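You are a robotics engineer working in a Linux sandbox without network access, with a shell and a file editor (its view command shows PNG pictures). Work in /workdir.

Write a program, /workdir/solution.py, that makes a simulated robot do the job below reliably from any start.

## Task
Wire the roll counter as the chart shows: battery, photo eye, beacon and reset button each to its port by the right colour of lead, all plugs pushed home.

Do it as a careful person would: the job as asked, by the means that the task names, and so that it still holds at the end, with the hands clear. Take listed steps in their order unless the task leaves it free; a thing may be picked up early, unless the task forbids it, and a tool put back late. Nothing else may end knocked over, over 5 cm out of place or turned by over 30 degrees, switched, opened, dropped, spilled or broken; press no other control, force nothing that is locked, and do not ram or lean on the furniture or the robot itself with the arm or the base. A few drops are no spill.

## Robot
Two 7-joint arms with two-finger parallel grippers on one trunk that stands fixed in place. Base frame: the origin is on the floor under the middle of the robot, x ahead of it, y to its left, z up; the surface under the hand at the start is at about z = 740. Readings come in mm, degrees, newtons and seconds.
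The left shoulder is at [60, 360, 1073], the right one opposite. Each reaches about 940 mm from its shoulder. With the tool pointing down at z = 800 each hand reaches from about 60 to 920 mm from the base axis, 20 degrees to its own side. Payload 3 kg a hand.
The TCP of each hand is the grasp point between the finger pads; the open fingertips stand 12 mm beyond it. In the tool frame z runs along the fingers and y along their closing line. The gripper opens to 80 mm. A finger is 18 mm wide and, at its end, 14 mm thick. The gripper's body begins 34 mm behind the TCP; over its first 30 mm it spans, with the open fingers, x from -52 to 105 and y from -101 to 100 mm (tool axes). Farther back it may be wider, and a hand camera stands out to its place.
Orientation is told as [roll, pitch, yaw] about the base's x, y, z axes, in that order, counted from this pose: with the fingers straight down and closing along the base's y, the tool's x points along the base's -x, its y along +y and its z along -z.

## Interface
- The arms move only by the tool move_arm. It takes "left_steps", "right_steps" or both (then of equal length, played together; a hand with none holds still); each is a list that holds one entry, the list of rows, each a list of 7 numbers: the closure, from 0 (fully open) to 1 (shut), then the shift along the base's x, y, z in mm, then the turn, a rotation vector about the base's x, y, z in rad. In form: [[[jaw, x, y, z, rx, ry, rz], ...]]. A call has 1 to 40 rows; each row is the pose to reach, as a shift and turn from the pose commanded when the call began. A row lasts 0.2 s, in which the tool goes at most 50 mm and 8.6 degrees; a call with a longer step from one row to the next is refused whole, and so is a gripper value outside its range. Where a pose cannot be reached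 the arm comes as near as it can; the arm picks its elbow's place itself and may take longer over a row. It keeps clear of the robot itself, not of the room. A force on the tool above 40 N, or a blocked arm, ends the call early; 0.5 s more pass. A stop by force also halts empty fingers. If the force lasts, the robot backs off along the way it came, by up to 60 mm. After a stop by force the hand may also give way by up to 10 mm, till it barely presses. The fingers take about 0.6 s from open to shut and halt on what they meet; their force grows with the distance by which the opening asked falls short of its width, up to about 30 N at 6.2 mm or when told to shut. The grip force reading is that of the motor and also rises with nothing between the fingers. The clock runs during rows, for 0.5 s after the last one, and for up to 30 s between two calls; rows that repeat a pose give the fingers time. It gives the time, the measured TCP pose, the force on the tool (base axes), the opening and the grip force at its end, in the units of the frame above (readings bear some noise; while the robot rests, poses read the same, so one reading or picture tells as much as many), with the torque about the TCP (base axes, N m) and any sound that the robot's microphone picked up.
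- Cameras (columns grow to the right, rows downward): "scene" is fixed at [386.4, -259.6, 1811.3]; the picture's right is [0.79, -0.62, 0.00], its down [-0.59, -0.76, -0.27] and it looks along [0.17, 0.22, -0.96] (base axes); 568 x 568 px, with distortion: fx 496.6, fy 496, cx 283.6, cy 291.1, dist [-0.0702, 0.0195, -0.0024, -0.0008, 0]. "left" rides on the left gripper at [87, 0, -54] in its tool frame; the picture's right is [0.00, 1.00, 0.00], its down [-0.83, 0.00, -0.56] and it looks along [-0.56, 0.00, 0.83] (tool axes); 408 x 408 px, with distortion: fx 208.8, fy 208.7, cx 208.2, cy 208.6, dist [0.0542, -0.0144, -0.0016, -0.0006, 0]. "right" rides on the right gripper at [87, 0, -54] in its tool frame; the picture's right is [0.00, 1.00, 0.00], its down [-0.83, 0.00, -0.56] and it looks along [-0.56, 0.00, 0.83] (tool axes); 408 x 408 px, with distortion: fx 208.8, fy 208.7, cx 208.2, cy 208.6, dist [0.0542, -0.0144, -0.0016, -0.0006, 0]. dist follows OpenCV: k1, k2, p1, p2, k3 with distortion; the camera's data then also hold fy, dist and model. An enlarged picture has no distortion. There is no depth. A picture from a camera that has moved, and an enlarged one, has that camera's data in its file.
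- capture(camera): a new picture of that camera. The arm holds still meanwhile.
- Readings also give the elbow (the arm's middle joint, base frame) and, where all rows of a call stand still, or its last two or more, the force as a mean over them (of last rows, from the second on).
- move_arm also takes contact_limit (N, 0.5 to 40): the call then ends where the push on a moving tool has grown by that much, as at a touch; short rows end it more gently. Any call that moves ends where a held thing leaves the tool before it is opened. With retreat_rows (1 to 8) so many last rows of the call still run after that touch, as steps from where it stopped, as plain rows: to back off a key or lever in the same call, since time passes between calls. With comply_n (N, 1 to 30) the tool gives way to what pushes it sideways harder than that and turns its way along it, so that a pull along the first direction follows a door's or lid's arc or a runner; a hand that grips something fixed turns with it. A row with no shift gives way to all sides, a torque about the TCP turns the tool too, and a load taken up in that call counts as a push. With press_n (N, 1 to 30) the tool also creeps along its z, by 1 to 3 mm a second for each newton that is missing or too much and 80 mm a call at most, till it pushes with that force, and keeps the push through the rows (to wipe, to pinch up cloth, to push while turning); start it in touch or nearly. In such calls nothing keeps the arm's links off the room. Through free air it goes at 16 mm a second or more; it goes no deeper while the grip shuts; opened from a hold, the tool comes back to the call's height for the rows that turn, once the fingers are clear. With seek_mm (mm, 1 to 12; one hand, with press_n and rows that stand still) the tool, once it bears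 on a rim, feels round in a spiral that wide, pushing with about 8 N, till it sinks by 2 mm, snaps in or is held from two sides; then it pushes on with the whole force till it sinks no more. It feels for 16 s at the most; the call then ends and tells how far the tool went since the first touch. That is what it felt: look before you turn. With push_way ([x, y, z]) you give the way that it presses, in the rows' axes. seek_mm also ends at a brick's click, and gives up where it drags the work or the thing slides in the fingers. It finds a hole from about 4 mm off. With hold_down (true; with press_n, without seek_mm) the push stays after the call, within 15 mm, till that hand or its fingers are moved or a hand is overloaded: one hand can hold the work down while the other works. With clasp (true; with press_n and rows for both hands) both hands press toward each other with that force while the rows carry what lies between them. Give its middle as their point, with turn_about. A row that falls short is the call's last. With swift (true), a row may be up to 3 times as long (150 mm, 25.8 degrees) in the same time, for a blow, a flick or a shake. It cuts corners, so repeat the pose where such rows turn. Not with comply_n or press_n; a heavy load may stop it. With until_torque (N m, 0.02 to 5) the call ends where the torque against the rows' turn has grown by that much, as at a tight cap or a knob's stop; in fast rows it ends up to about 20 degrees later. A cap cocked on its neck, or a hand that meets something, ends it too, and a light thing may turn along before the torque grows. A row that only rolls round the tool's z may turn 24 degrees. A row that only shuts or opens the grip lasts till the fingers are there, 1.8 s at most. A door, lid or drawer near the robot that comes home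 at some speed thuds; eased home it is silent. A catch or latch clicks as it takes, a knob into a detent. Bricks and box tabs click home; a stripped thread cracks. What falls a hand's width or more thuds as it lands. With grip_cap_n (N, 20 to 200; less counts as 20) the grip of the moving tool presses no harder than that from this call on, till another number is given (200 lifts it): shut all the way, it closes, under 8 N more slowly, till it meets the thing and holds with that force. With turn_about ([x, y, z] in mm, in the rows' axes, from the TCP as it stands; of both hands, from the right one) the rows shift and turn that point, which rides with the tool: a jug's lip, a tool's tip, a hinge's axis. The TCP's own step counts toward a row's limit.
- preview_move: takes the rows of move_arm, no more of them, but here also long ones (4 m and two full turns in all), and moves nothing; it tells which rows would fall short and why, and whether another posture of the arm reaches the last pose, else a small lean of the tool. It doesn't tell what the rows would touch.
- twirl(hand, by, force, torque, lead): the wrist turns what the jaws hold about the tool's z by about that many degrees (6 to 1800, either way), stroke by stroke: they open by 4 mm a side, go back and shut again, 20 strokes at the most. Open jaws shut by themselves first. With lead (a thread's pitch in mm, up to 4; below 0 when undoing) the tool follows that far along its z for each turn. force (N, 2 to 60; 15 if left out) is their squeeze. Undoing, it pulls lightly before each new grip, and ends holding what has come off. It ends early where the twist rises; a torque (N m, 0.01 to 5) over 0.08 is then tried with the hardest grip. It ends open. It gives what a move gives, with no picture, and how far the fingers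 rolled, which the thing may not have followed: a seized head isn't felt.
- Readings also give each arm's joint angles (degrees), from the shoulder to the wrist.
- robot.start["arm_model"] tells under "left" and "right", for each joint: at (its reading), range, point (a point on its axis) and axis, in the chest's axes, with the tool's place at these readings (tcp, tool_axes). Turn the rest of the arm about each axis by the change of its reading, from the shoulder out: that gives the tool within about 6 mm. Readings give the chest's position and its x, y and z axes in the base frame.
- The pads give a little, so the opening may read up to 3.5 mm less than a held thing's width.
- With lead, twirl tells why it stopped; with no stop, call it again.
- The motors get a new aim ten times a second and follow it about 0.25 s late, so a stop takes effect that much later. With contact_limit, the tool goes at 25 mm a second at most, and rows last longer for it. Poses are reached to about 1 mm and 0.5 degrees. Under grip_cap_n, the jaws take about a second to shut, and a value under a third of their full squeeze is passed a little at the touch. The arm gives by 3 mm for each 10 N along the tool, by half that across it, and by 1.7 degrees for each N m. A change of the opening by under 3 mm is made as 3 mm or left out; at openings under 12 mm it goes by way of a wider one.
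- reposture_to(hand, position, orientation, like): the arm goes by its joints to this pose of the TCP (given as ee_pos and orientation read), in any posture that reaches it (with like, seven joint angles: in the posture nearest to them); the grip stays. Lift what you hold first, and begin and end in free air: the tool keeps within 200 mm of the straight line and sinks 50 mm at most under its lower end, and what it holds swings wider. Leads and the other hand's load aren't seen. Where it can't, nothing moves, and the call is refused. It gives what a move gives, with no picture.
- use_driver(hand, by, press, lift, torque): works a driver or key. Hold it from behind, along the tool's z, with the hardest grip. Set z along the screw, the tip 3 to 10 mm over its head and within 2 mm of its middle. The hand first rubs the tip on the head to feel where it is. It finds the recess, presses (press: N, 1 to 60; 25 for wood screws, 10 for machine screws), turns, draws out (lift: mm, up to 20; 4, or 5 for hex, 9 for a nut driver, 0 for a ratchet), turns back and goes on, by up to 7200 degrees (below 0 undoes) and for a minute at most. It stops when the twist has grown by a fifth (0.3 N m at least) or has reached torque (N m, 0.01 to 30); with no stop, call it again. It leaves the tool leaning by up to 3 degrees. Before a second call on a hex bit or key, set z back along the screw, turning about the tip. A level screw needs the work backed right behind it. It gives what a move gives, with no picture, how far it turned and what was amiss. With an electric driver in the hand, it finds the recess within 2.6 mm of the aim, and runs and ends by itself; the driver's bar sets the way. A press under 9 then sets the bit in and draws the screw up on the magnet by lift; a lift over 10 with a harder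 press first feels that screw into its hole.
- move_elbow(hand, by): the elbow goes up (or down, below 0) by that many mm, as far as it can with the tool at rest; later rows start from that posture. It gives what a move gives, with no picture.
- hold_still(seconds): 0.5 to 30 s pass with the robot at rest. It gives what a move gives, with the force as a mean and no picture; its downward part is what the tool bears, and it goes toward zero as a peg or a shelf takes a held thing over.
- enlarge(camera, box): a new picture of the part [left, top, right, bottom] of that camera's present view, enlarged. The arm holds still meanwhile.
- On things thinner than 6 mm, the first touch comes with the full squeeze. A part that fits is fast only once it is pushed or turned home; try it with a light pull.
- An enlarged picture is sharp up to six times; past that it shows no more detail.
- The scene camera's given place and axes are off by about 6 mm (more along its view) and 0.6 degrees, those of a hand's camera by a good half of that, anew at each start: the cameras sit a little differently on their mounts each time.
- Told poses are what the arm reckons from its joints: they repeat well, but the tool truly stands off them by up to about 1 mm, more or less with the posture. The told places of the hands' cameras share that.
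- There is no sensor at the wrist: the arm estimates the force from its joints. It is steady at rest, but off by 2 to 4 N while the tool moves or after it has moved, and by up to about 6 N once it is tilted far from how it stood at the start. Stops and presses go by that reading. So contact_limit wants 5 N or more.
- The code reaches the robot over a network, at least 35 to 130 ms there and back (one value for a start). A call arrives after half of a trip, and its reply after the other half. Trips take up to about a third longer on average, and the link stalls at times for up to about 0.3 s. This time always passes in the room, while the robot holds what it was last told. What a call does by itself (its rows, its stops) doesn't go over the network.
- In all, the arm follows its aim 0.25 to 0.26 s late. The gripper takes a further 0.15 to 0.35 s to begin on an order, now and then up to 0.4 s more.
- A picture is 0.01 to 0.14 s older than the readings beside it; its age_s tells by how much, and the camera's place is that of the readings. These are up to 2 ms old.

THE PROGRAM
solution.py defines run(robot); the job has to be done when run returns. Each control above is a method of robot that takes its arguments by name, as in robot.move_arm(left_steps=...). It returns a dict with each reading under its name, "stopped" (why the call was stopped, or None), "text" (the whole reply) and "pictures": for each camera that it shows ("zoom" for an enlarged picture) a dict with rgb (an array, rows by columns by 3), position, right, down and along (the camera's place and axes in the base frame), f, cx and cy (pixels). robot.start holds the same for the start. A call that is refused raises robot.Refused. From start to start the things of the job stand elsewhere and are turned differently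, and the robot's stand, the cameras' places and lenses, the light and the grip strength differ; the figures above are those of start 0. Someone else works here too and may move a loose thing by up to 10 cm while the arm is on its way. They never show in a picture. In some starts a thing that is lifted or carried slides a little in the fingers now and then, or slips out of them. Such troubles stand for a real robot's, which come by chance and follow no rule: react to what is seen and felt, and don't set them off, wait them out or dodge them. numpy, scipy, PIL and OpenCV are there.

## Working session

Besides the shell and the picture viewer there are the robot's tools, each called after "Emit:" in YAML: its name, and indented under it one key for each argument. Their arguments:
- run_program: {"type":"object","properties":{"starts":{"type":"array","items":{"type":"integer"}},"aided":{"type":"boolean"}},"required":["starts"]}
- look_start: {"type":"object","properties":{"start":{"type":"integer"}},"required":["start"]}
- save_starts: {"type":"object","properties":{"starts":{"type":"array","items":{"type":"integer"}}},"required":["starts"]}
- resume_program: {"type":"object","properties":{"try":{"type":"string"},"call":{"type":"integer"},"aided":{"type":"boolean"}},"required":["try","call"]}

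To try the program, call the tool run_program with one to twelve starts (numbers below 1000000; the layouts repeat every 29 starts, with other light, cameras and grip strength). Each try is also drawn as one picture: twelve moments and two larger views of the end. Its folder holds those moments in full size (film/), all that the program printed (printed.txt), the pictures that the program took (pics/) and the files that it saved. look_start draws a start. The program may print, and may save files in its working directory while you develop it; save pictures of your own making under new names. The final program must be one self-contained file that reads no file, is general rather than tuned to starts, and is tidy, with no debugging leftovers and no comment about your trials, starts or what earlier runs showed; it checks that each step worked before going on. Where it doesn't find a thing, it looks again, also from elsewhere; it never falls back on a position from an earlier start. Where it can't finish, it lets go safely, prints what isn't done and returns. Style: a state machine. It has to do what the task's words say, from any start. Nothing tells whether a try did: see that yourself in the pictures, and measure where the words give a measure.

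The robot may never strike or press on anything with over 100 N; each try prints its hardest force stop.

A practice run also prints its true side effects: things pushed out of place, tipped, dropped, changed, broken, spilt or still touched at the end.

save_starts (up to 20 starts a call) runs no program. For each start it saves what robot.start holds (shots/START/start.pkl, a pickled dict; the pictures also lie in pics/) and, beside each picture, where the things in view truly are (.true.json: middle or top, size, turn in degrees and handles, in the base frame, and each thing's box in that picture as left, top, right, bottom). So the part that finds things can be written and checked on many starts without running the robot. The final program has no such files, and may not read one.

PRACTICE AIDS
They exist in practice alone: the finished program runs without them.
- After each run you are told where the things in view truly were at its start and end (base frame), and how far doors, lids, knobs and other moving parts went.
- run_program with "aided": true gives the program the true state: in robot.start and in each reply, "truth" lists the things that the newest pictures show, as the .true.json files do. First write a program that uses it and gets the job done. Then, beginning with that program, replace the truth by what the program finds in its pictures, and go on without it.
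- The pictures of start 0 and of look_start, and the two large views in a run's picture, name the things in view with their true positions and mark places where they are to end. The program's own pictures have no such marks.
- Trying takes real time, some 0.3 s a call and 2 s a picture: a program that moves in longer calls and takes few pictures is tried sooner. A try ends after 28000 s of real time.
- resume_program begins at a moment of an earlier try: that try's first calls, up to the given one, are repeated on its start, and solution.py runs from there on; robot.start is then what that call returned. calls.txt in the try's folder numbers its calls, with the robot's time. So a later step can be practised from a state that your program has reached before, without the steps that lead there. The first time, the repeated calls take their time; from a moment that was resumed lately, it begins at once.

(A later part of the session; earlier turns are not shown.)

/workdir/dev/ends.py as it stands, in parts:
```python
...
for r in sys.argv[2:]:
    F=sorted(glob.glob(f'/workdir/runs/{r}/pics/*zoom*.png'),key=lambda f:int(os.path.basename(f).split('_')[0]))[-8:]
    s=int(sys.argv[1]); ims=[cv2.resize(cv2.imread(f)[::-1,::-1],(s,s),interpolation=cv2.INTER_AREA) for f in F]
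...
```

View /workdir/view/a.png

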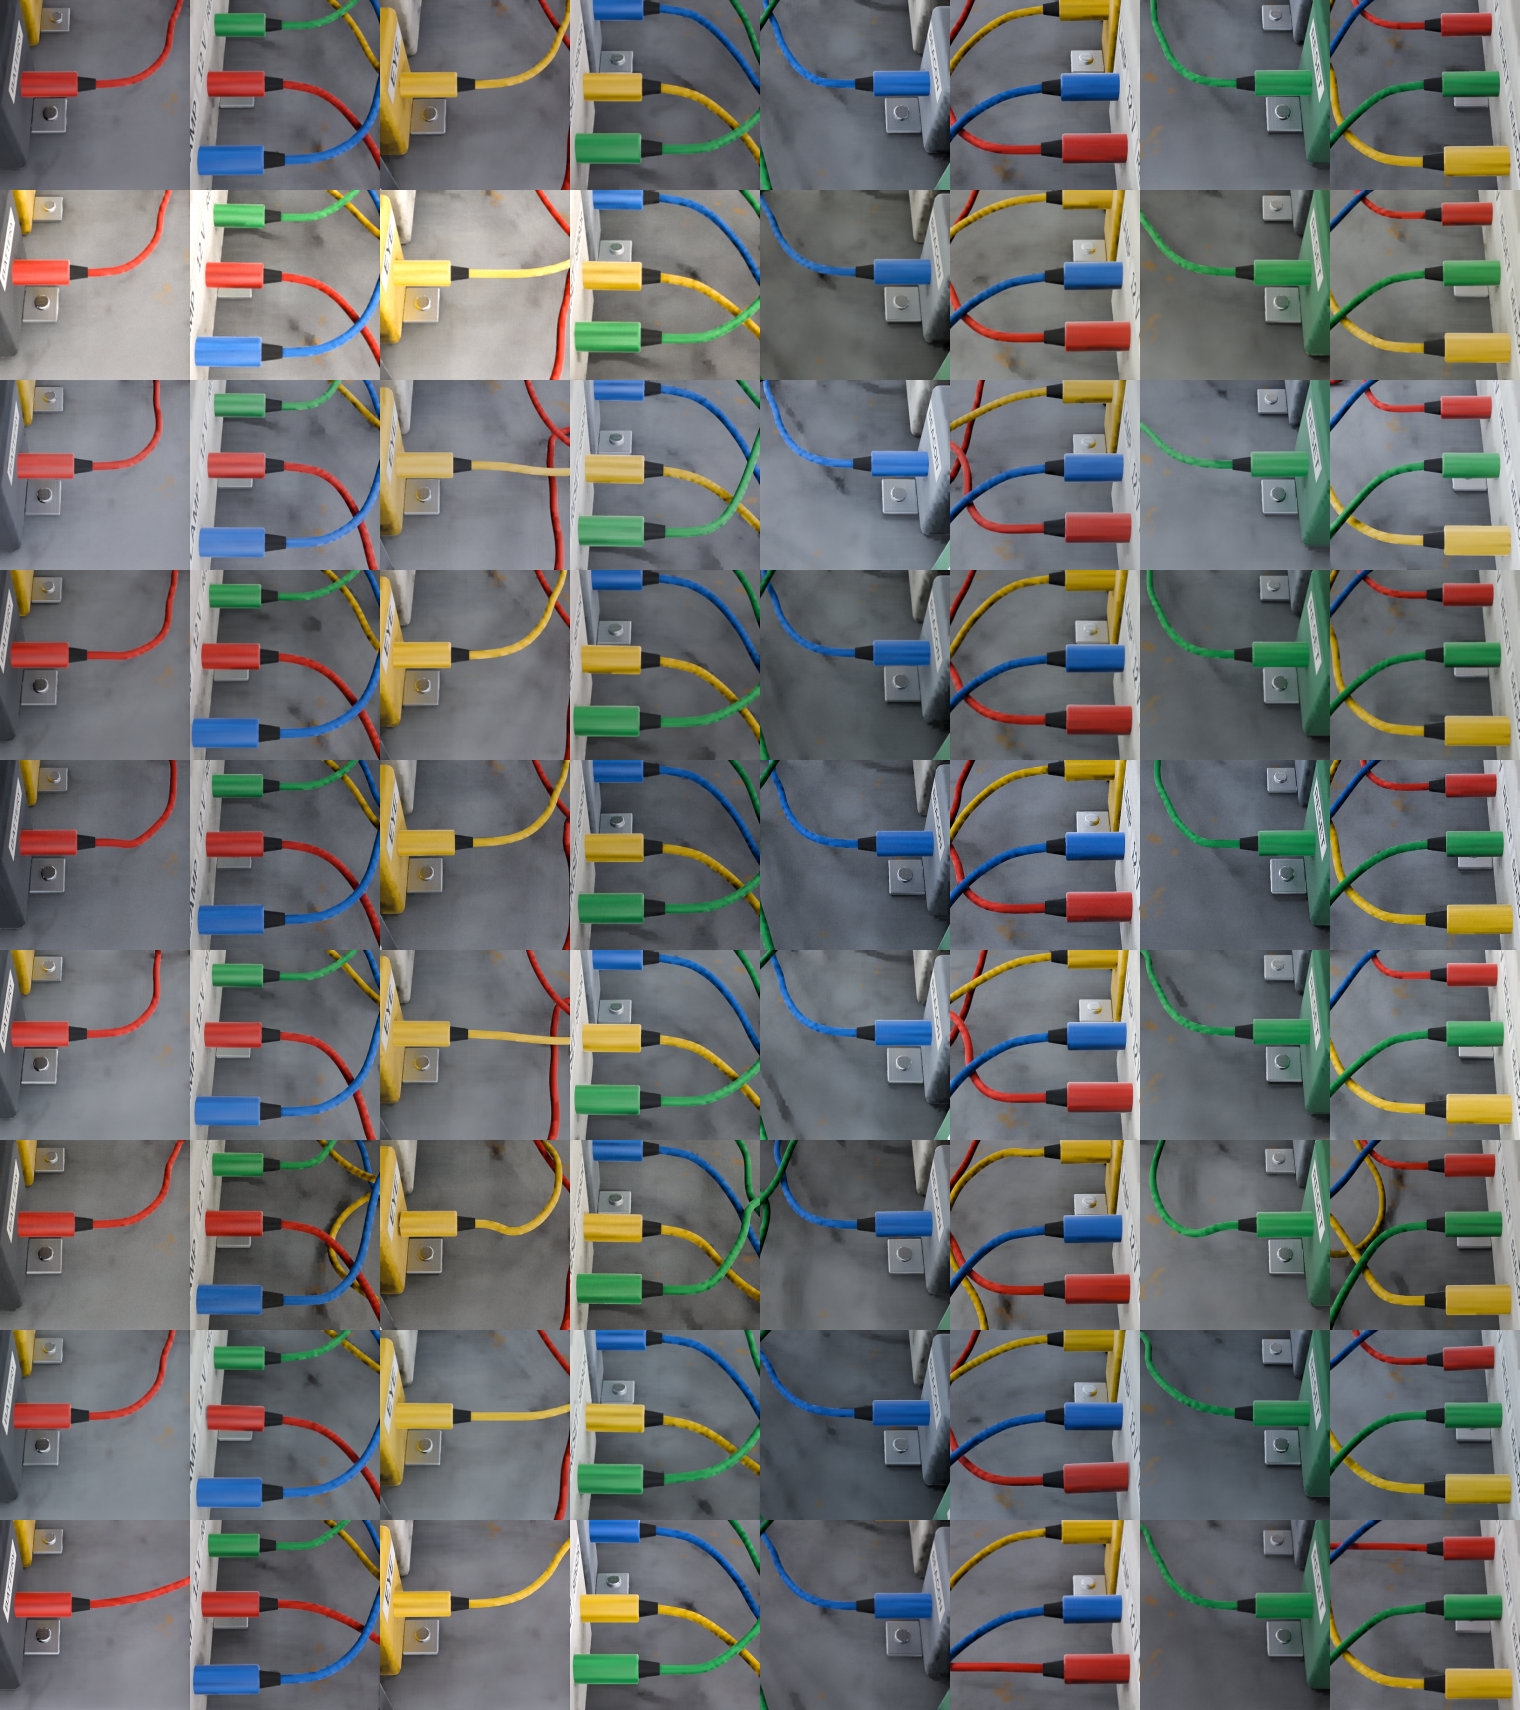

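```bash
cd /workdir; cat > /tmp/c.py <<'E'
import glob,os,cv2,numpy as np
def z(r,i):
    F=sorted(glob.glob(f'/workdir/runs/{r}/pics/*zoom*.png'),key=lambda f:int(os.path.basename(f).split('_')[0]))[-8:]
    im=cv2.imread(F[i])[::-1,::-1]; h,w=im.shape[:2]
    c=im[int(h*.28):int(h*.62),0:int(w*.55)]
    c=cv2.resize(c,(760,470),interpolation=cv2.INTER_CUBIC).copy()
    cv2.putText(c,r+' '+os.path.basename(F[i]),(10,25),0,.7,(255,255,255),2)
    return c
cv2.imwrite('/workdir/view/b.png',np.vstack([np.hstack([z('050_start599883',2),z('050_start982892',2)]),np.hstack([z('050_start834606',1),z('050_start680536',1)]),np.hstack([z('048_start535632',2),z('048_start575785',2)])]))
E
python3 /tmp/c.py; ls runs/050_start599883
```

```text
calls.txt
film
film.png
pics
printed.txt
solution.py
```

View /workdir/view/b.png

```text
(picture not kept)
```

```bash
cd /workdir; wc -l solution.py
```

```text
1368 solution.py
```

```bash
cd /workdir; ls src; wc -l src/*; grep -n "def \|^class " src/*job*.py src/*_*.py | awk -F: '!s[$0]++' | head -150
```

```text
a_head.py
b_row.py
c_room.py
d_leads.py
e_arm.py
f_plan.py
g_job.py
  181 src/a_head.py
  106 src/b_row.py
   53 src/c_room.py
  270 src/d_leads.py
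  118 src/e_arm.py
  250 src/f_plan.py
  390 src/g_job.py
 1368 total
src/g_job.py:16:def around(point, reach):
src/g_job.py:20:class Job:
src/g_job.py:23:    def __init__(self, robot):
src/g_job.py:43:    def run(self):
src/g_job.py:55:    def solids(self):
src/g_job.py:59:    def first_socket(self):
src/g_job.py:64:    def anchor(self):
src/g_job.py:68:    def porch(self, aside=BACKDROPS[0]):
src/g_job.py:73:    def travel(self, arm, goal):
src/g_job.py:76:    def go_to_view(self, arm, view):
src/g_job.py:84:    def turn_to(self, lead, socket):
src/g_job.py:91:    def read_lay(self, at=None):
src/g_job.py:94:    def look_closer(self, lay, loose):
src/g_job.py:99:    def best_grasp(self, plug, lay, margin=6):
src/g_job.py:106:    def take(self, grasp):
src/g_job.py:125:    def take_seated(self, socket, gap=0.0):
src/g_job.py:129:    def set_down(self, way, opening):
src/g_job.py:135:    def move_lead(self, grasp, way):
src/g_job.py:139:    def let_go(self, opening=26):
src/g_job.py:144:    def leave_seated(self):
src/g_job.py:149:    def push_home(self, force, depth, **options):
src/g_job.py:154:    def press_seated(self, gap):
src/g_job.py:163:    def seated_gap(self):
src/g_job.py:176:    def locate_row(self):
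src/g_job.py:185:    def look_again(self):
src/g_job.py:196:    def calibrate_hands(self):
src/g_job.py:212:    def choose_socket(self):
src/g_job.py:228:    def survey(self):
src/g_job.py:245:    def shift_lead(self):
src/g_job.py:257:    def lay_out_afresh(self):
src/g_job.py:266:    def unplug(self):
src/g_job.py:279:    def pick(self):
src/g_job.py:289:    def carry(self):
src/g_job.py:299:    def aim(self):
src/g_job.py:318:    def insert(self):
src/g_job.py:338:    def put_down(self):
src/g_job.py:347:    def check_plug(self):
src/g_job.py:360:    def feel_for_plug(self):
src/g_job.py:368:    def press_again(self):
src/g_job.py:372:    def give_up(self):
src/g_job.py:377:    def finish(self):
src/g_job.py:382:    def report(self):
src/g_job.py:389:def run(robot):
src/a_head.py:17:class Lead:
src/a_head.py:66:def unit(v):
src/a_head.py:70:def heading(yaw):
src/a_head.py:74:def yaw_of(v):
src/a_head.py:78:def wrap(angle):
src/a_head.py:82:def lattice(*axes):
src/a_head.py:87:class Pose:
src/a_head.py:91:    def __matmul__(self, other):
src/a_head.py:94:    def inverse(self):
src/a_head.py:97:    def apply(self, points):
src/a_head.py:101:def pose_from(six):
src/a_head.py:108:def stance_at(point, tilt, yaw):
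src/a_head.py:113:def raised(stance, by):
src/a_head.py:117:def at_height(stance, height):
src/a_head.py:121:def tool_pose(stance):
src/a_head.py:126:def steps_along(stances, step):
src/a_head.py:140:class View:
src/a_head.py:143:    def __init__(self, picture, frame=IDENTITY, mount=IDENTITY):
src/a_head.py:152:    def project(self, points, pose=None):
src/a_head.py:164:    def rays(self):
src/a_head.py:171:    def inside(self, pixels, border=0):
src/a_head.py:175:def sample(image, pixels):
src/a_head.py:180:def blur(image, sigma):
src/b_row.py:15:def row_frame(x, y, yaw, z=TABLE_HEIGHT):
src/b_row.py:19:def place_all(points, candidates):
src/b_row.py:26:def guess_row(views):
src/b_row.py:34:    def best(candidates):
src/b_row.py:47:def find_holes(view):
src/b_row.py:74:def match_sockets(views, rough):
src/b_row.py:95:def calibrate(hands, row):
src/b_row.py:97:    def residuals(x):
src/c_room.py:19:def solids_with(plugged):
src/c_room.py:34:def hand_shape(opening):
src/c_room.py:40:def gaps(points, solids):
src/c_room.py:46:def clearance(stances, shape, solids):
src/c_room.py:51:def on_table(points, margin=0.0):
src/d_leads.py:6:class Plug:
src/d_leads.py:10:    def point(self, ahead):
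src/d_leads.py:13:    def beside(self, points):
src/d_leads.py:18:    def yaw(self):
src/d_leads.py:22:    def pitch(self):
src/d_leads.py:26:def ramp(value, zero, one):
src/d_leads.py:30:class Sight:
src/d_leads.py:33:    def __init__(self, view, solids):
src/d_leads.py:46:    def colour_map(self, lead):
src/d_leads.py:54:    def at(self, image, points):
src/d_leads.py:58:    def from_above(self, lead, height, step=2.0):
src/d_leads.py:65:    def cord_points(self, lead):
src/d_leads.py:72:    def plug_scores(self, lead, centres, axes):
src/d_leads.py:76:        def read(image, ahead, aside):
src/d_leads.py:89:    def plugs(self, lead):
src/d_leads.py:112:    def outline(self, plug):
src/d_leads.py:127:    def fit_plug(self, lead, plug):
src/d_leads.py:129:        def placed(x):
src/d_leads.py:132:        def residuals(x, edges, ways, used):
src/d_leads.py:151:    def seated_gap(self, lead, socket):
src/d_leads.py:159:        def share(start, end):
src/d_leads.py:167:    def behind(self, points, plug):
src/d_leads.py:174:def arc_colours(view, centres, radius, half_angle):
src/d_leads.py:181:def usual_plug(tcp):
src/d_leads.py:186:def screened(view, tcp, lead):
src/d_leads.py:195:def held_plug(view, tcp, lead):
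src/d_leads.py:226:class Lay:
src/d_leads.py:234:    def huddled(self):
src/d_leads.py:238:    def clutter(self, but=None):
src/d_leads.py:244:def plug_points(plug, lead):
src/d_leads.py:249:def linked(points, reach=16):
src/d_leads.py:254:def without_specks(points):
src/d_leads.py:262:def read_lay(sight, lead):
src/e_arm.py:5:class Arm:
src/e_arm.py:8:    def __init__(self, robot, name):
src/e_arm.py:17:    def read(self, reply):
src/e_arm.py:24:    def heard(self, sound):
src/e_arm.py:30:    def holds(self, thickness):
src/e_arm.py:34:    def stance(self):
src/e_arm.py:39:    def wrist_yaw(self, yaw):
src/e_arm.py:44:    def spare_reach(self, stance):
src/e_arm.py:49:    def rows(self, stances):
src/e_arm.py:54:    def preview(self, stances):
src/e_arm.py:60:    def reaches(self, stances):
src/e_arm.py:63:    def mirrored(self, stance):
src/e_arm.py:67:    def play(self, rows, **options):
src/e_arm.py:70:    def stay(self, rows, **options):
src/e_arm.py:73:    def move(self, stances, step=45, **options):
src/e_arm.py:82:    def untwist(self, goal):
src/e_arm.py:90:    def way_to(self, goal, solids):
src/e_arm.py:98:    def set_jaws(self, opening):
src/e_arm.py:102:    def pixels_of(self, points):
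src/e_arm.py:106:    def picture(self):
src/e_arm.py:109:    def look(self, at=None):
src/f_plan.py:6:class Grasp:
src/f_plan.py:13:def tip_drop(tilt):
src/f_plan.py:18:def spare_room(stance, opening, solids):
src/f_plan.py:23:def finger_room(clutter, stance):
src/f_plan.py:30:def grasps_at(arm, point, courses, skews, thickness, tip_height, tilts, clutter, solids, margin=6):
src/f_plan.py:48:def plug_grasps(arm, plug, lay, solids, margin):
src/f_plan.py:58:def seating_stance(stance, plug, lead, socket):
src/f_plan.py:69:def carrying_way(start, goal, lead, solids):
src/f_plan.py:83:def hoisting_way(start, goal, side):
src/f_plan.py:93:def cord_grasps(arm, lay, solids):
src/f_plan.py:109:def pinches(arm, lay, plug, solids):
src/f_plan.py:133:def towed(start, goal, trailer):
src/f_plan.py:141:def moved(plug, start, goal, swing):
src/f_plan.py:146:def place_cost(arm, plug, clutter, anchor, solids):
src/f_plan.py:161:def resting_stance(arm, clutter, anchor, solids):
src/f_plan.py:169:def carries(arm, start, plug, lay, anchor, solids):
src/f_plan.py:185:def tows(arm, start, plug, lay, anchor, solids):
```

```bash
cd /workdir; sed -n 1,12p runs/050_start599883/calls.txt | cut -c1-260; grep -n -i "press_n\|snap" runs/050_start599883/calls.txt | cut -c1-330
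```

```text
1 0.2 s preview_move
2 1.7 s move_arm
3 2.5 s move_arm
4 2.5 s preview_move
5 4.3 s move_arm
6 5.0 s move_arm
7 5.1 s preview_move
8 7.8 s move_arm
9 9.3 s move_arm
10 9.3 s capture
11 9.4 s preview_move
12 11.1 s move_arm
```

```bash
cd /workdir; cat src/g_job.py
```

```text
# ---------------------------------------------------------------- the job

# Stances for the left hand to look from; the right hand's are their mirror images.
SOCKET_VIEWS = ([-90, 190, 170, -5, 20], [-80, 160, 100, 25, 0], [-70, 170, 110, 20, -35])
LEAD_VIEWS = ([-110, 330, 250, 0, 0], [50, 400, 230, 5, 0], [-130, 120, 250, 0, 0], [110, 380, 200, 10, -40])
REST = [-150, 430, 280, 0, 0]
ASIDE = ([440, 380, 340, 0, -25], [480, 240, 340, 10, 0], [400, 470, 340, 10, -10])     # while the row is unknown
LEVEL = 3.5                 # a plug in the hand that is pitched by less counts as level
STEEP = 10.0                # one that points up by more, however the hand leans, is taken anew
BACKDROPS = (10, -10)       # how far beside its socket a plug in the hand is looked at
WIRING = [(lead, socket) for lead in LEADS for socket in (lead.device, lead.port)]


def around(point, reach):
    return point + lattice([-reach, reach], [-reach, reach], [0])


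class Job:
    """The state machine: each state is a method that acts, checks, and returns the next state."""

    def __init__(self, robot):
        self.robot = robot
        self.arms = {name: Arm(robot, name) for name in SIDE}
        self.views = [View(picture) for picture in robot.start["pictures"].values()]
        self.searches = 0
        self.rough = None                           # the row's first estimate
        self.plugged = set()                        # sockets that have been given their plug
        self.checked = set()                        # those found to hold it since the last work
        self.firm = set()                           # those pushed home with no plug heard to pop since
        self.doubted = set()                        # those to be looked at before the work goes on
        self.given_up = set()                       # those whose plug would not go home
        self.tries = dict.fromkeys(LEADS, 0)
        self.lead = self.arm = self.socket = None   # what is being worked on
        self.shifts = 0                             # of the lead, for this socket
        self.spent = []                             # places where its lead has been held before
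        self.lay = self.plug = self.grasp = None
        self.home = None                            # the hand's stance with its plug home
        self.gap = None                             # by how much a plug stands out of its socket
        self.pushes = 0                             # with the plug that is in the hand

    def run(self):
        state = self.locate_row
        while state:
            try:
                state = state()
            except self.robot.Refused as refusal:
                print(f"A move was refused: {refusal}")
                state = {self.give_up: self.finish, self.finish: self.report}.get(state, self.give_up)

    # -- helpers

    @property
    def solids(self):
        return solids_with(self.plugged)

    @property
    def first_socket(self):
        """The socket that holds the lead's other plug, if one does."""
        return next(iter(self.plugged & {self.lead.device, self.lead.port}), None)

    @property
    def anchor(self):
        """Where the cord leaves that plug."""
        return self.first_socket and np.array([-BODY_LENGTH - BOOT_LENGTH, SOCKETS[self.first_socket], SOCKET_HEIGHT])

    def porch(self, aside=BACKDROPS[0]):
        """Where a plug is held up for a look: before its socket, and a little aside for a plain backdrop."""
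        point = [-GRIP_BEHIND - self.lead.pin - 14, SOCKETS[self.socket] + aside * self.arm.side, SOCKET_HEIGHT + 4]
        return stance_at(point, GRIP_TILT, 0)

    def travel(self, arm, goal):
        return arm.move(arm.way_to(goal, self.solids))

    def go_to_view(self, arm, view):
        """Takes the empty hand to a view; a wrist that has turned over on earlier moves is untwisted first."""
        arm.opening = FULL_OPENING
        if "another posture" in arm.preview(arm.way_to(arm.mirrored(view), self.solids)):
            arm.untwist(arm.mirrored(REST))
        self.travel(arm, arm.mirrored(view))
        arm.stay(1)

    def turn_to(self, lead, socket):
        if self.arm and self.arm.name != lead.hand:
            self.go_to_view(self.arm, REST)
        if socket != self.socket:
            self.shifts, self.spent = 0, []
        self.lead, self.socket, self.arm = lead, socket, self.arms[lead.hand]

    def read_lay(self, at=None):
        return read_lay(Sight(self.arm.look(at), self.solids), self.lead)

    def look_closer(self, lay, loose):
        points = [*lay.cord, *(plug.centre for plug in lay.plugs)]
        close = self.read_lay(np.concatenate([around(point, 75) for point in points]))
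        return Lay(self.lead, close.plugs[:loose], close.cord, np.r_[close.others, lay.others])

    def best_grasp(self, plug, lay, margin=6):
        """The best way to take a plug for plugging in, unless that has failed there twice."""
        if sum(np.linalg.norm(plug.centre - place) < 20 for place in self.spent) >= 2:
            return None
        return next((grasp for grasp in plug_grasps(self.arm, plug, lay, self.solids, margin)[:3]
                     if self.arm.reaches(self.arm.way_to(grasp.stance, self.solids))), None)

    def take(self, grasp):
        """Comes down on something, the last bit slowly and by feel, and tells whether the fingers then hold it."""
        arm = self.arm
        arm.opening = grasp.opening
        self.spent.append(grasp.stance[:3] * [1, 1, 0])
        if self.travel(arm, raised(grasp.stance, 20)):
            if not (arm.move([raised(grasp.stance, 4)], contact_limit=8)
                    and arm.move([grasp.stance], step=0.5, contact_limit=8)):
                arm.move([raised(arm.stance, 1)])
            if arm.stance[2] < grasp.stance[2] + 2.5:
                arm.set_jaws(0)
                if arm.stopped:
                    arm.move([raised(arm.stance, 1)])
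                    arm.set_jaws(0)
                if arm.holds(grasp.thickness):
                    return True
        self.let_go(grasp.opening)
        return False

    def take_seated(self, socket, gap=0.0):
        stance = stance_at([-GRIP_BEHIND - gap, SOCKETS[socket], SOCKET_HEIGHT + GRIP_HEIGHT - BODY_RADIUS], GRIP_TILT, 0)
        return self.take(Grasp(stance, 26, 0, 2 * BODY_RADIUS))

    def set_down(self, way, opening):
        """Takes what is held along a way and lets it go at the end, or where it snags."""
        if self.arm.move([*way[:-1], raised(way[-1], 15)], step=20, contact_limit=15):
            self.arm.move([raised(way[-1], 1.5)], contact_limit=8)
        self.let_go(opening)

    def move_lead(self, grasp, way):
        if self.take(grasp):
            self.set_down(way, grasp.opening)

    def let_go(self, opening=26):
        if self.arm.opening < opening:
            self.arm.set_jaws(opening)
        self.arm.move([at_height(self.arm.stance, max(self.arm.stance[2], SAFE_HEIGHT))])

    def leave_seated(self):
        self.arm.set_jaws(24)
        self.arm.move([self.arm.stance + [-12, 0, 12, 0, 0]])
        self.let_go(24)

    def push_home(self, force, depth, **options):
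        """Presses the plug in hand into its socket, long enough to go `depth`; tells whether it snapped in."""
        self.arm.stay(7 + int(depth / 3), press_n=force, push_way=self.arm.frame.R[:, 0].tolist(), **options)
        return self.arm.heard("snap")

    def press_seated(self, gap):
        """Takes hold of the plug that stands out of the socket by `gap` and pushes it; tells whether one was there."""
        if not self.take_seated(self.socket, gap):
            return False
        self.push_home(30, gap)
        self.leave_seated()
        self.firm.add(self.socket)
        return True

    def seated_gap(self):
        """How far the plug in the socket stands out, seen from along the row; None if none is seen."""
        arm, y = self.arm, SOCKETS[self.socket]
        for aside, height in ((15, 150), (70, 190)):
            self.go_to_view(arm, [-33, max(arm.side * y + aside, aside + 45), height, 0, -90])
            view = arm.look(around(np.array([-BODY_LENGTH - 10, y, SOCKET_HEIGHT]), 45))
            gap = Sight(view, BOXES).seated_gap(self.lead, self.socket)
            if gap is not None:
                return gap
        return None

    # -- states

    def locate_row(self):
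        self.rough, patches = guess_row(self.views)
        if patches < len(LANDMARKS):
            return self.look_again
        for arm in self.arms.values():
            arm.frame = row_frame(*self.rough)
            self.go_to_view(arm, REST)
        return self.calibrate_hands

    def look_again(self):
        if self.searches == len(ASIDE):
            print("The row of boxes was not found.")
            return self.finish
        for arm in self.arms.values():
            arm.frame = row_frame(0, 0, 0)
            arm.move([arm.mirrored(ASIDE[self.searches])])
        self.views = [View(self.robot.capture(camera=name)["pictures"][name]) for name in ("scene", *SIDE)]
        self.searches += 1
        return self.locate_row

    def calibrate_hands(self):
        hands = []
        for arm in self.arms.values():
            views = []
            for view in SOCKET_VIEWS:
                self.go_to_view(arm, raised(np.array(view), 10 * self.searches))
                views.append(View(arm.picture()))
            self.go_to_view(arm, REST)
            hands.append(match_sockets(views, self.rough))
            if hands[-1] is None:
                return self.look_again
        row, mounts = calibrate(hands, np.r_[self.rough, TABLE_HEIGHT])
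        for arm, mount in zip(self.arms.values(), mounts):
            arm.frame, arm.mount = row_frame(*row), mount
        return self.choose_socket

    def choose_socket(self):
        if self.arm and self.arm.heard("pop"):
            self.doubted, self.firm, self.checked = set(self.plugged), set(), set()
        waiting = [(lead, socket) for lead, socket in WIRING
                   if socket not in self.plugged and self.tries[lead] < TRIES_PER_LEAD]
        for lead, socket in WIRING:
            if socket in (self.doubted if waiting else self.plugged - self.checked - self.given_up):
                self.turn_to(lead, socket)
                return self.check_plug
        if not waiting:
            return self.finish
        self.turn_to(*waiting[0])
        self.tries[self.lead] += 1
        self.checked.clear()
        return self.survey

    def survey(self):
        loose = 1 if self.first_socket else 2
        lays = []
        for view in LEAD_VIEWS:
            self.go_to_view(self.arm, view)
            whole = self.read_lay()
            lays.append(whole if len(whole.cord) == 0 else self.look_closer(whole, loose))
            if len(lays[-1].plugs) == loose:
                break
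        self.lay = max(lays, key=lambda lay: (len(lay.plugs), len(lay.cord)))
        self.lay.plugs.sort(key=lambda plug: -self.arm.side * plug.beside(self.lay.cord).sum())
        for self.plug in self.lay.plugs[:1 if len(self.spent) < 2 else 2]:
            self.grasp = self.best_grasp(self.plug, self.lay)
            if self.grasp:
                return self.pick
        return self.shift_lead if self.shifts < 2 else self.lay_out_afresh

    def shift_lead(self):
        self.shifts += 1
        for self.plug in self.lay.plugs:
            self.grasp = self.best_grasp(self.plug, self.lay)
            if self.grasp:
                return self.pick
            plan = plan_shift(self.arm, self.lay, self.plug, self.anchor, self.spent, self.solids)
            if plan:
                self.move_lead(*plan)
                return self.choose_socket
        return self.lay_out_afresh

    def lay_out_afresh(self):
        self.shifts = 0
        if self.first_socket:
            return self.unplug
        plan = plan_hang(self.arm, self.lay, self.solids)
        if plan:
            self.move_lead(*plan)
        return self.choose_socket

    def unplug(self):
        socket = self.first_socket
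        if self.take_seated(socket):
            self.arm.move([self.arm.stance - [self.lead.pin + 16, 0, 0, 0, 0]], step=4)
            if self.arm.holds(2 * BODY_RADIUS) and not self.arm.stopped:
                self.arm.heard("pop")
                self.plugged.remove(socket)
                self.turn_to(self.lead, self.lead.device)
                return self.carry
            self.let_go()
        self.doubted.add(socket)
        return self.choose_socket

    def pick(self):
        self.travel(self.arm, raised(self.grasp.stance, 120))
        lay = self.read_lay(around(self.plug.centre, 55))
        near = [plug for plug in lay.plugs if np.linalg.norm(plug.centre - self.plug.centre) < 13]
        grasp = near and self.best_grasp(near[0], lay, margin=3)
        if not grasp:
            self.spent += [self.plug.centre] * (2 if near else 1)
            return self.choose_socket
        return self.carry if self.take(grasp) else self.choose_socket

    def carry(self):
        arm = self.arm
        if self.first_socket:
            arrived = arm.move(carrying_way(arm.stance, self.porch(), self.lead, self.solids), step=25)
        else:
            way = hoisting_way(arm.stance, self.porch(), arm.side)
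            arrived = arm.move(way[:2], step=25) and arm.move(way[2:], step=25)
        self.pushes = 0
        return self.aim if arrived else self.put_down

    def aim(self):
        """Looks how the plug sits in the fingers; twice if a cord is in the way or a mark may pass for its rim."""
        arm, sightings = self.arm, []
        for aside in BACKDROPS:
            arm.move([self.porch(aside)] * 2)
            if not arm.holds(2 * BODY_RADIUS):
                return self.put_down
            tcp = arm.stance[:3]
            view = arm.look(around(tcp + [5, 0, -4], 1))
            if not screened(view, tcp, self.lead):
                plug, boot_seen = held_plug(view, tcp, self.lead)
                sightings.append(((not boot_seen, abs(plug.pitch)), plug, arm.stance))
                if boot_seen and abs(plug.pitch) < LEVEL and not self.pushes:
                    break
        _, plug, stance = min(sightings, key=lambda sighting: sighting[0], default=(None, usual_plug(tcp), arm.stance))
        self.home = seating_stance(stance, plug, self.lead, self.socket)
        pitch = plug.pitch + self.home[3] - stance[3]
        return self.put_down if pitch > STEEP else self.insert

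    def insert(self):
        arm, depth = self.arm, self.lead.pin + 6
        arm.move([self.home - [depth, 0, 0, 0, 0]], step=5)
        if not arm.holds(2 * BODY_RADIUS):
            return self.put_down
        snapped = self.push_home(24, 0, seek_mm=5) if self.pushes else self.push_home(24, depth)
        reached = self.home[0] - self.lead.pin + 3
        while reached + 1 < arm.stance[0] < self.home[0] + (-1 if snapped else 3):
            reached = arm.stance[0]
            snapped |= self.push_home(30, max(self.home[0] - reached, 0))
        if snapped:
            self.leave_seated()
            self.plugged.add(self.socket)
            self.firm.add(self.socket)
            return self.choose_socket
        self.pushes += 1
        slipped = arm.stance[0] > self.home[0] - 1      # the hand got home without its plug
        arm.move([np.r_[self.porch()[0], arm.stance[1:]]], step=8)
        return self.put_down if slipped or self.pushes == 3 else self.aim

    def put_down(self):
        self.arm.stay(2)
        if self.arm.width < CORD_RADIUS:
            self.let_go()
        else:
            rest = resting_stance(self.arm, self.lay.others, self.anchor, self.solids)
            self.set_down(carrying_way(rest, self.arm.stance, self.lead, self.solids)[-2::-1] + [rest], 26)
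        return self.choose_socket

    def check_plug(self):
        self.doubted.discard(self.socket)
        self.gap = self.seated_gap()
        if self.gap is None:
            return self.feel_for_plug
        if self.gap < (3.5 if self.socket in self.firm else 0.3):
            self.checked.add(self.socket)
        elif self.tries[self.lead] < TRIES_PER_LEAD:
            return self.press_again
        else:
            self.given_up.add(self.socket)
        return self.choose_socket

    def feel_for_plug(self):
        """A plug that is not seen in its socket counts as gone only if the fingers find none there."""
        if self.press_seated(0):
            self.checked.add(self.socket)
        else:
            self.plugged.remove(self.socket)
        return self.choose_socket

    def press_again(self):
        self.tries[self.lead] += 1
        return self.check_plug if self.press_seated(self.gap) else self.feel_for_plug

    def give_up(self):
        if self.arm and self.arm.opening == 0:
            self.put_down()
        return self.finish

    def finish(self):
        if self.arm:
            self.go_to_view(self.arm, REST)
        return self.report

    def report(self):
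        for lead, socket in WIRING:
            if socket not in self.checked:
                print(f"Not done: the {lead.colour} lead was not found to be home in the {socket} socket.")
        return None


def run(robot):
    Job(robot).run()
```

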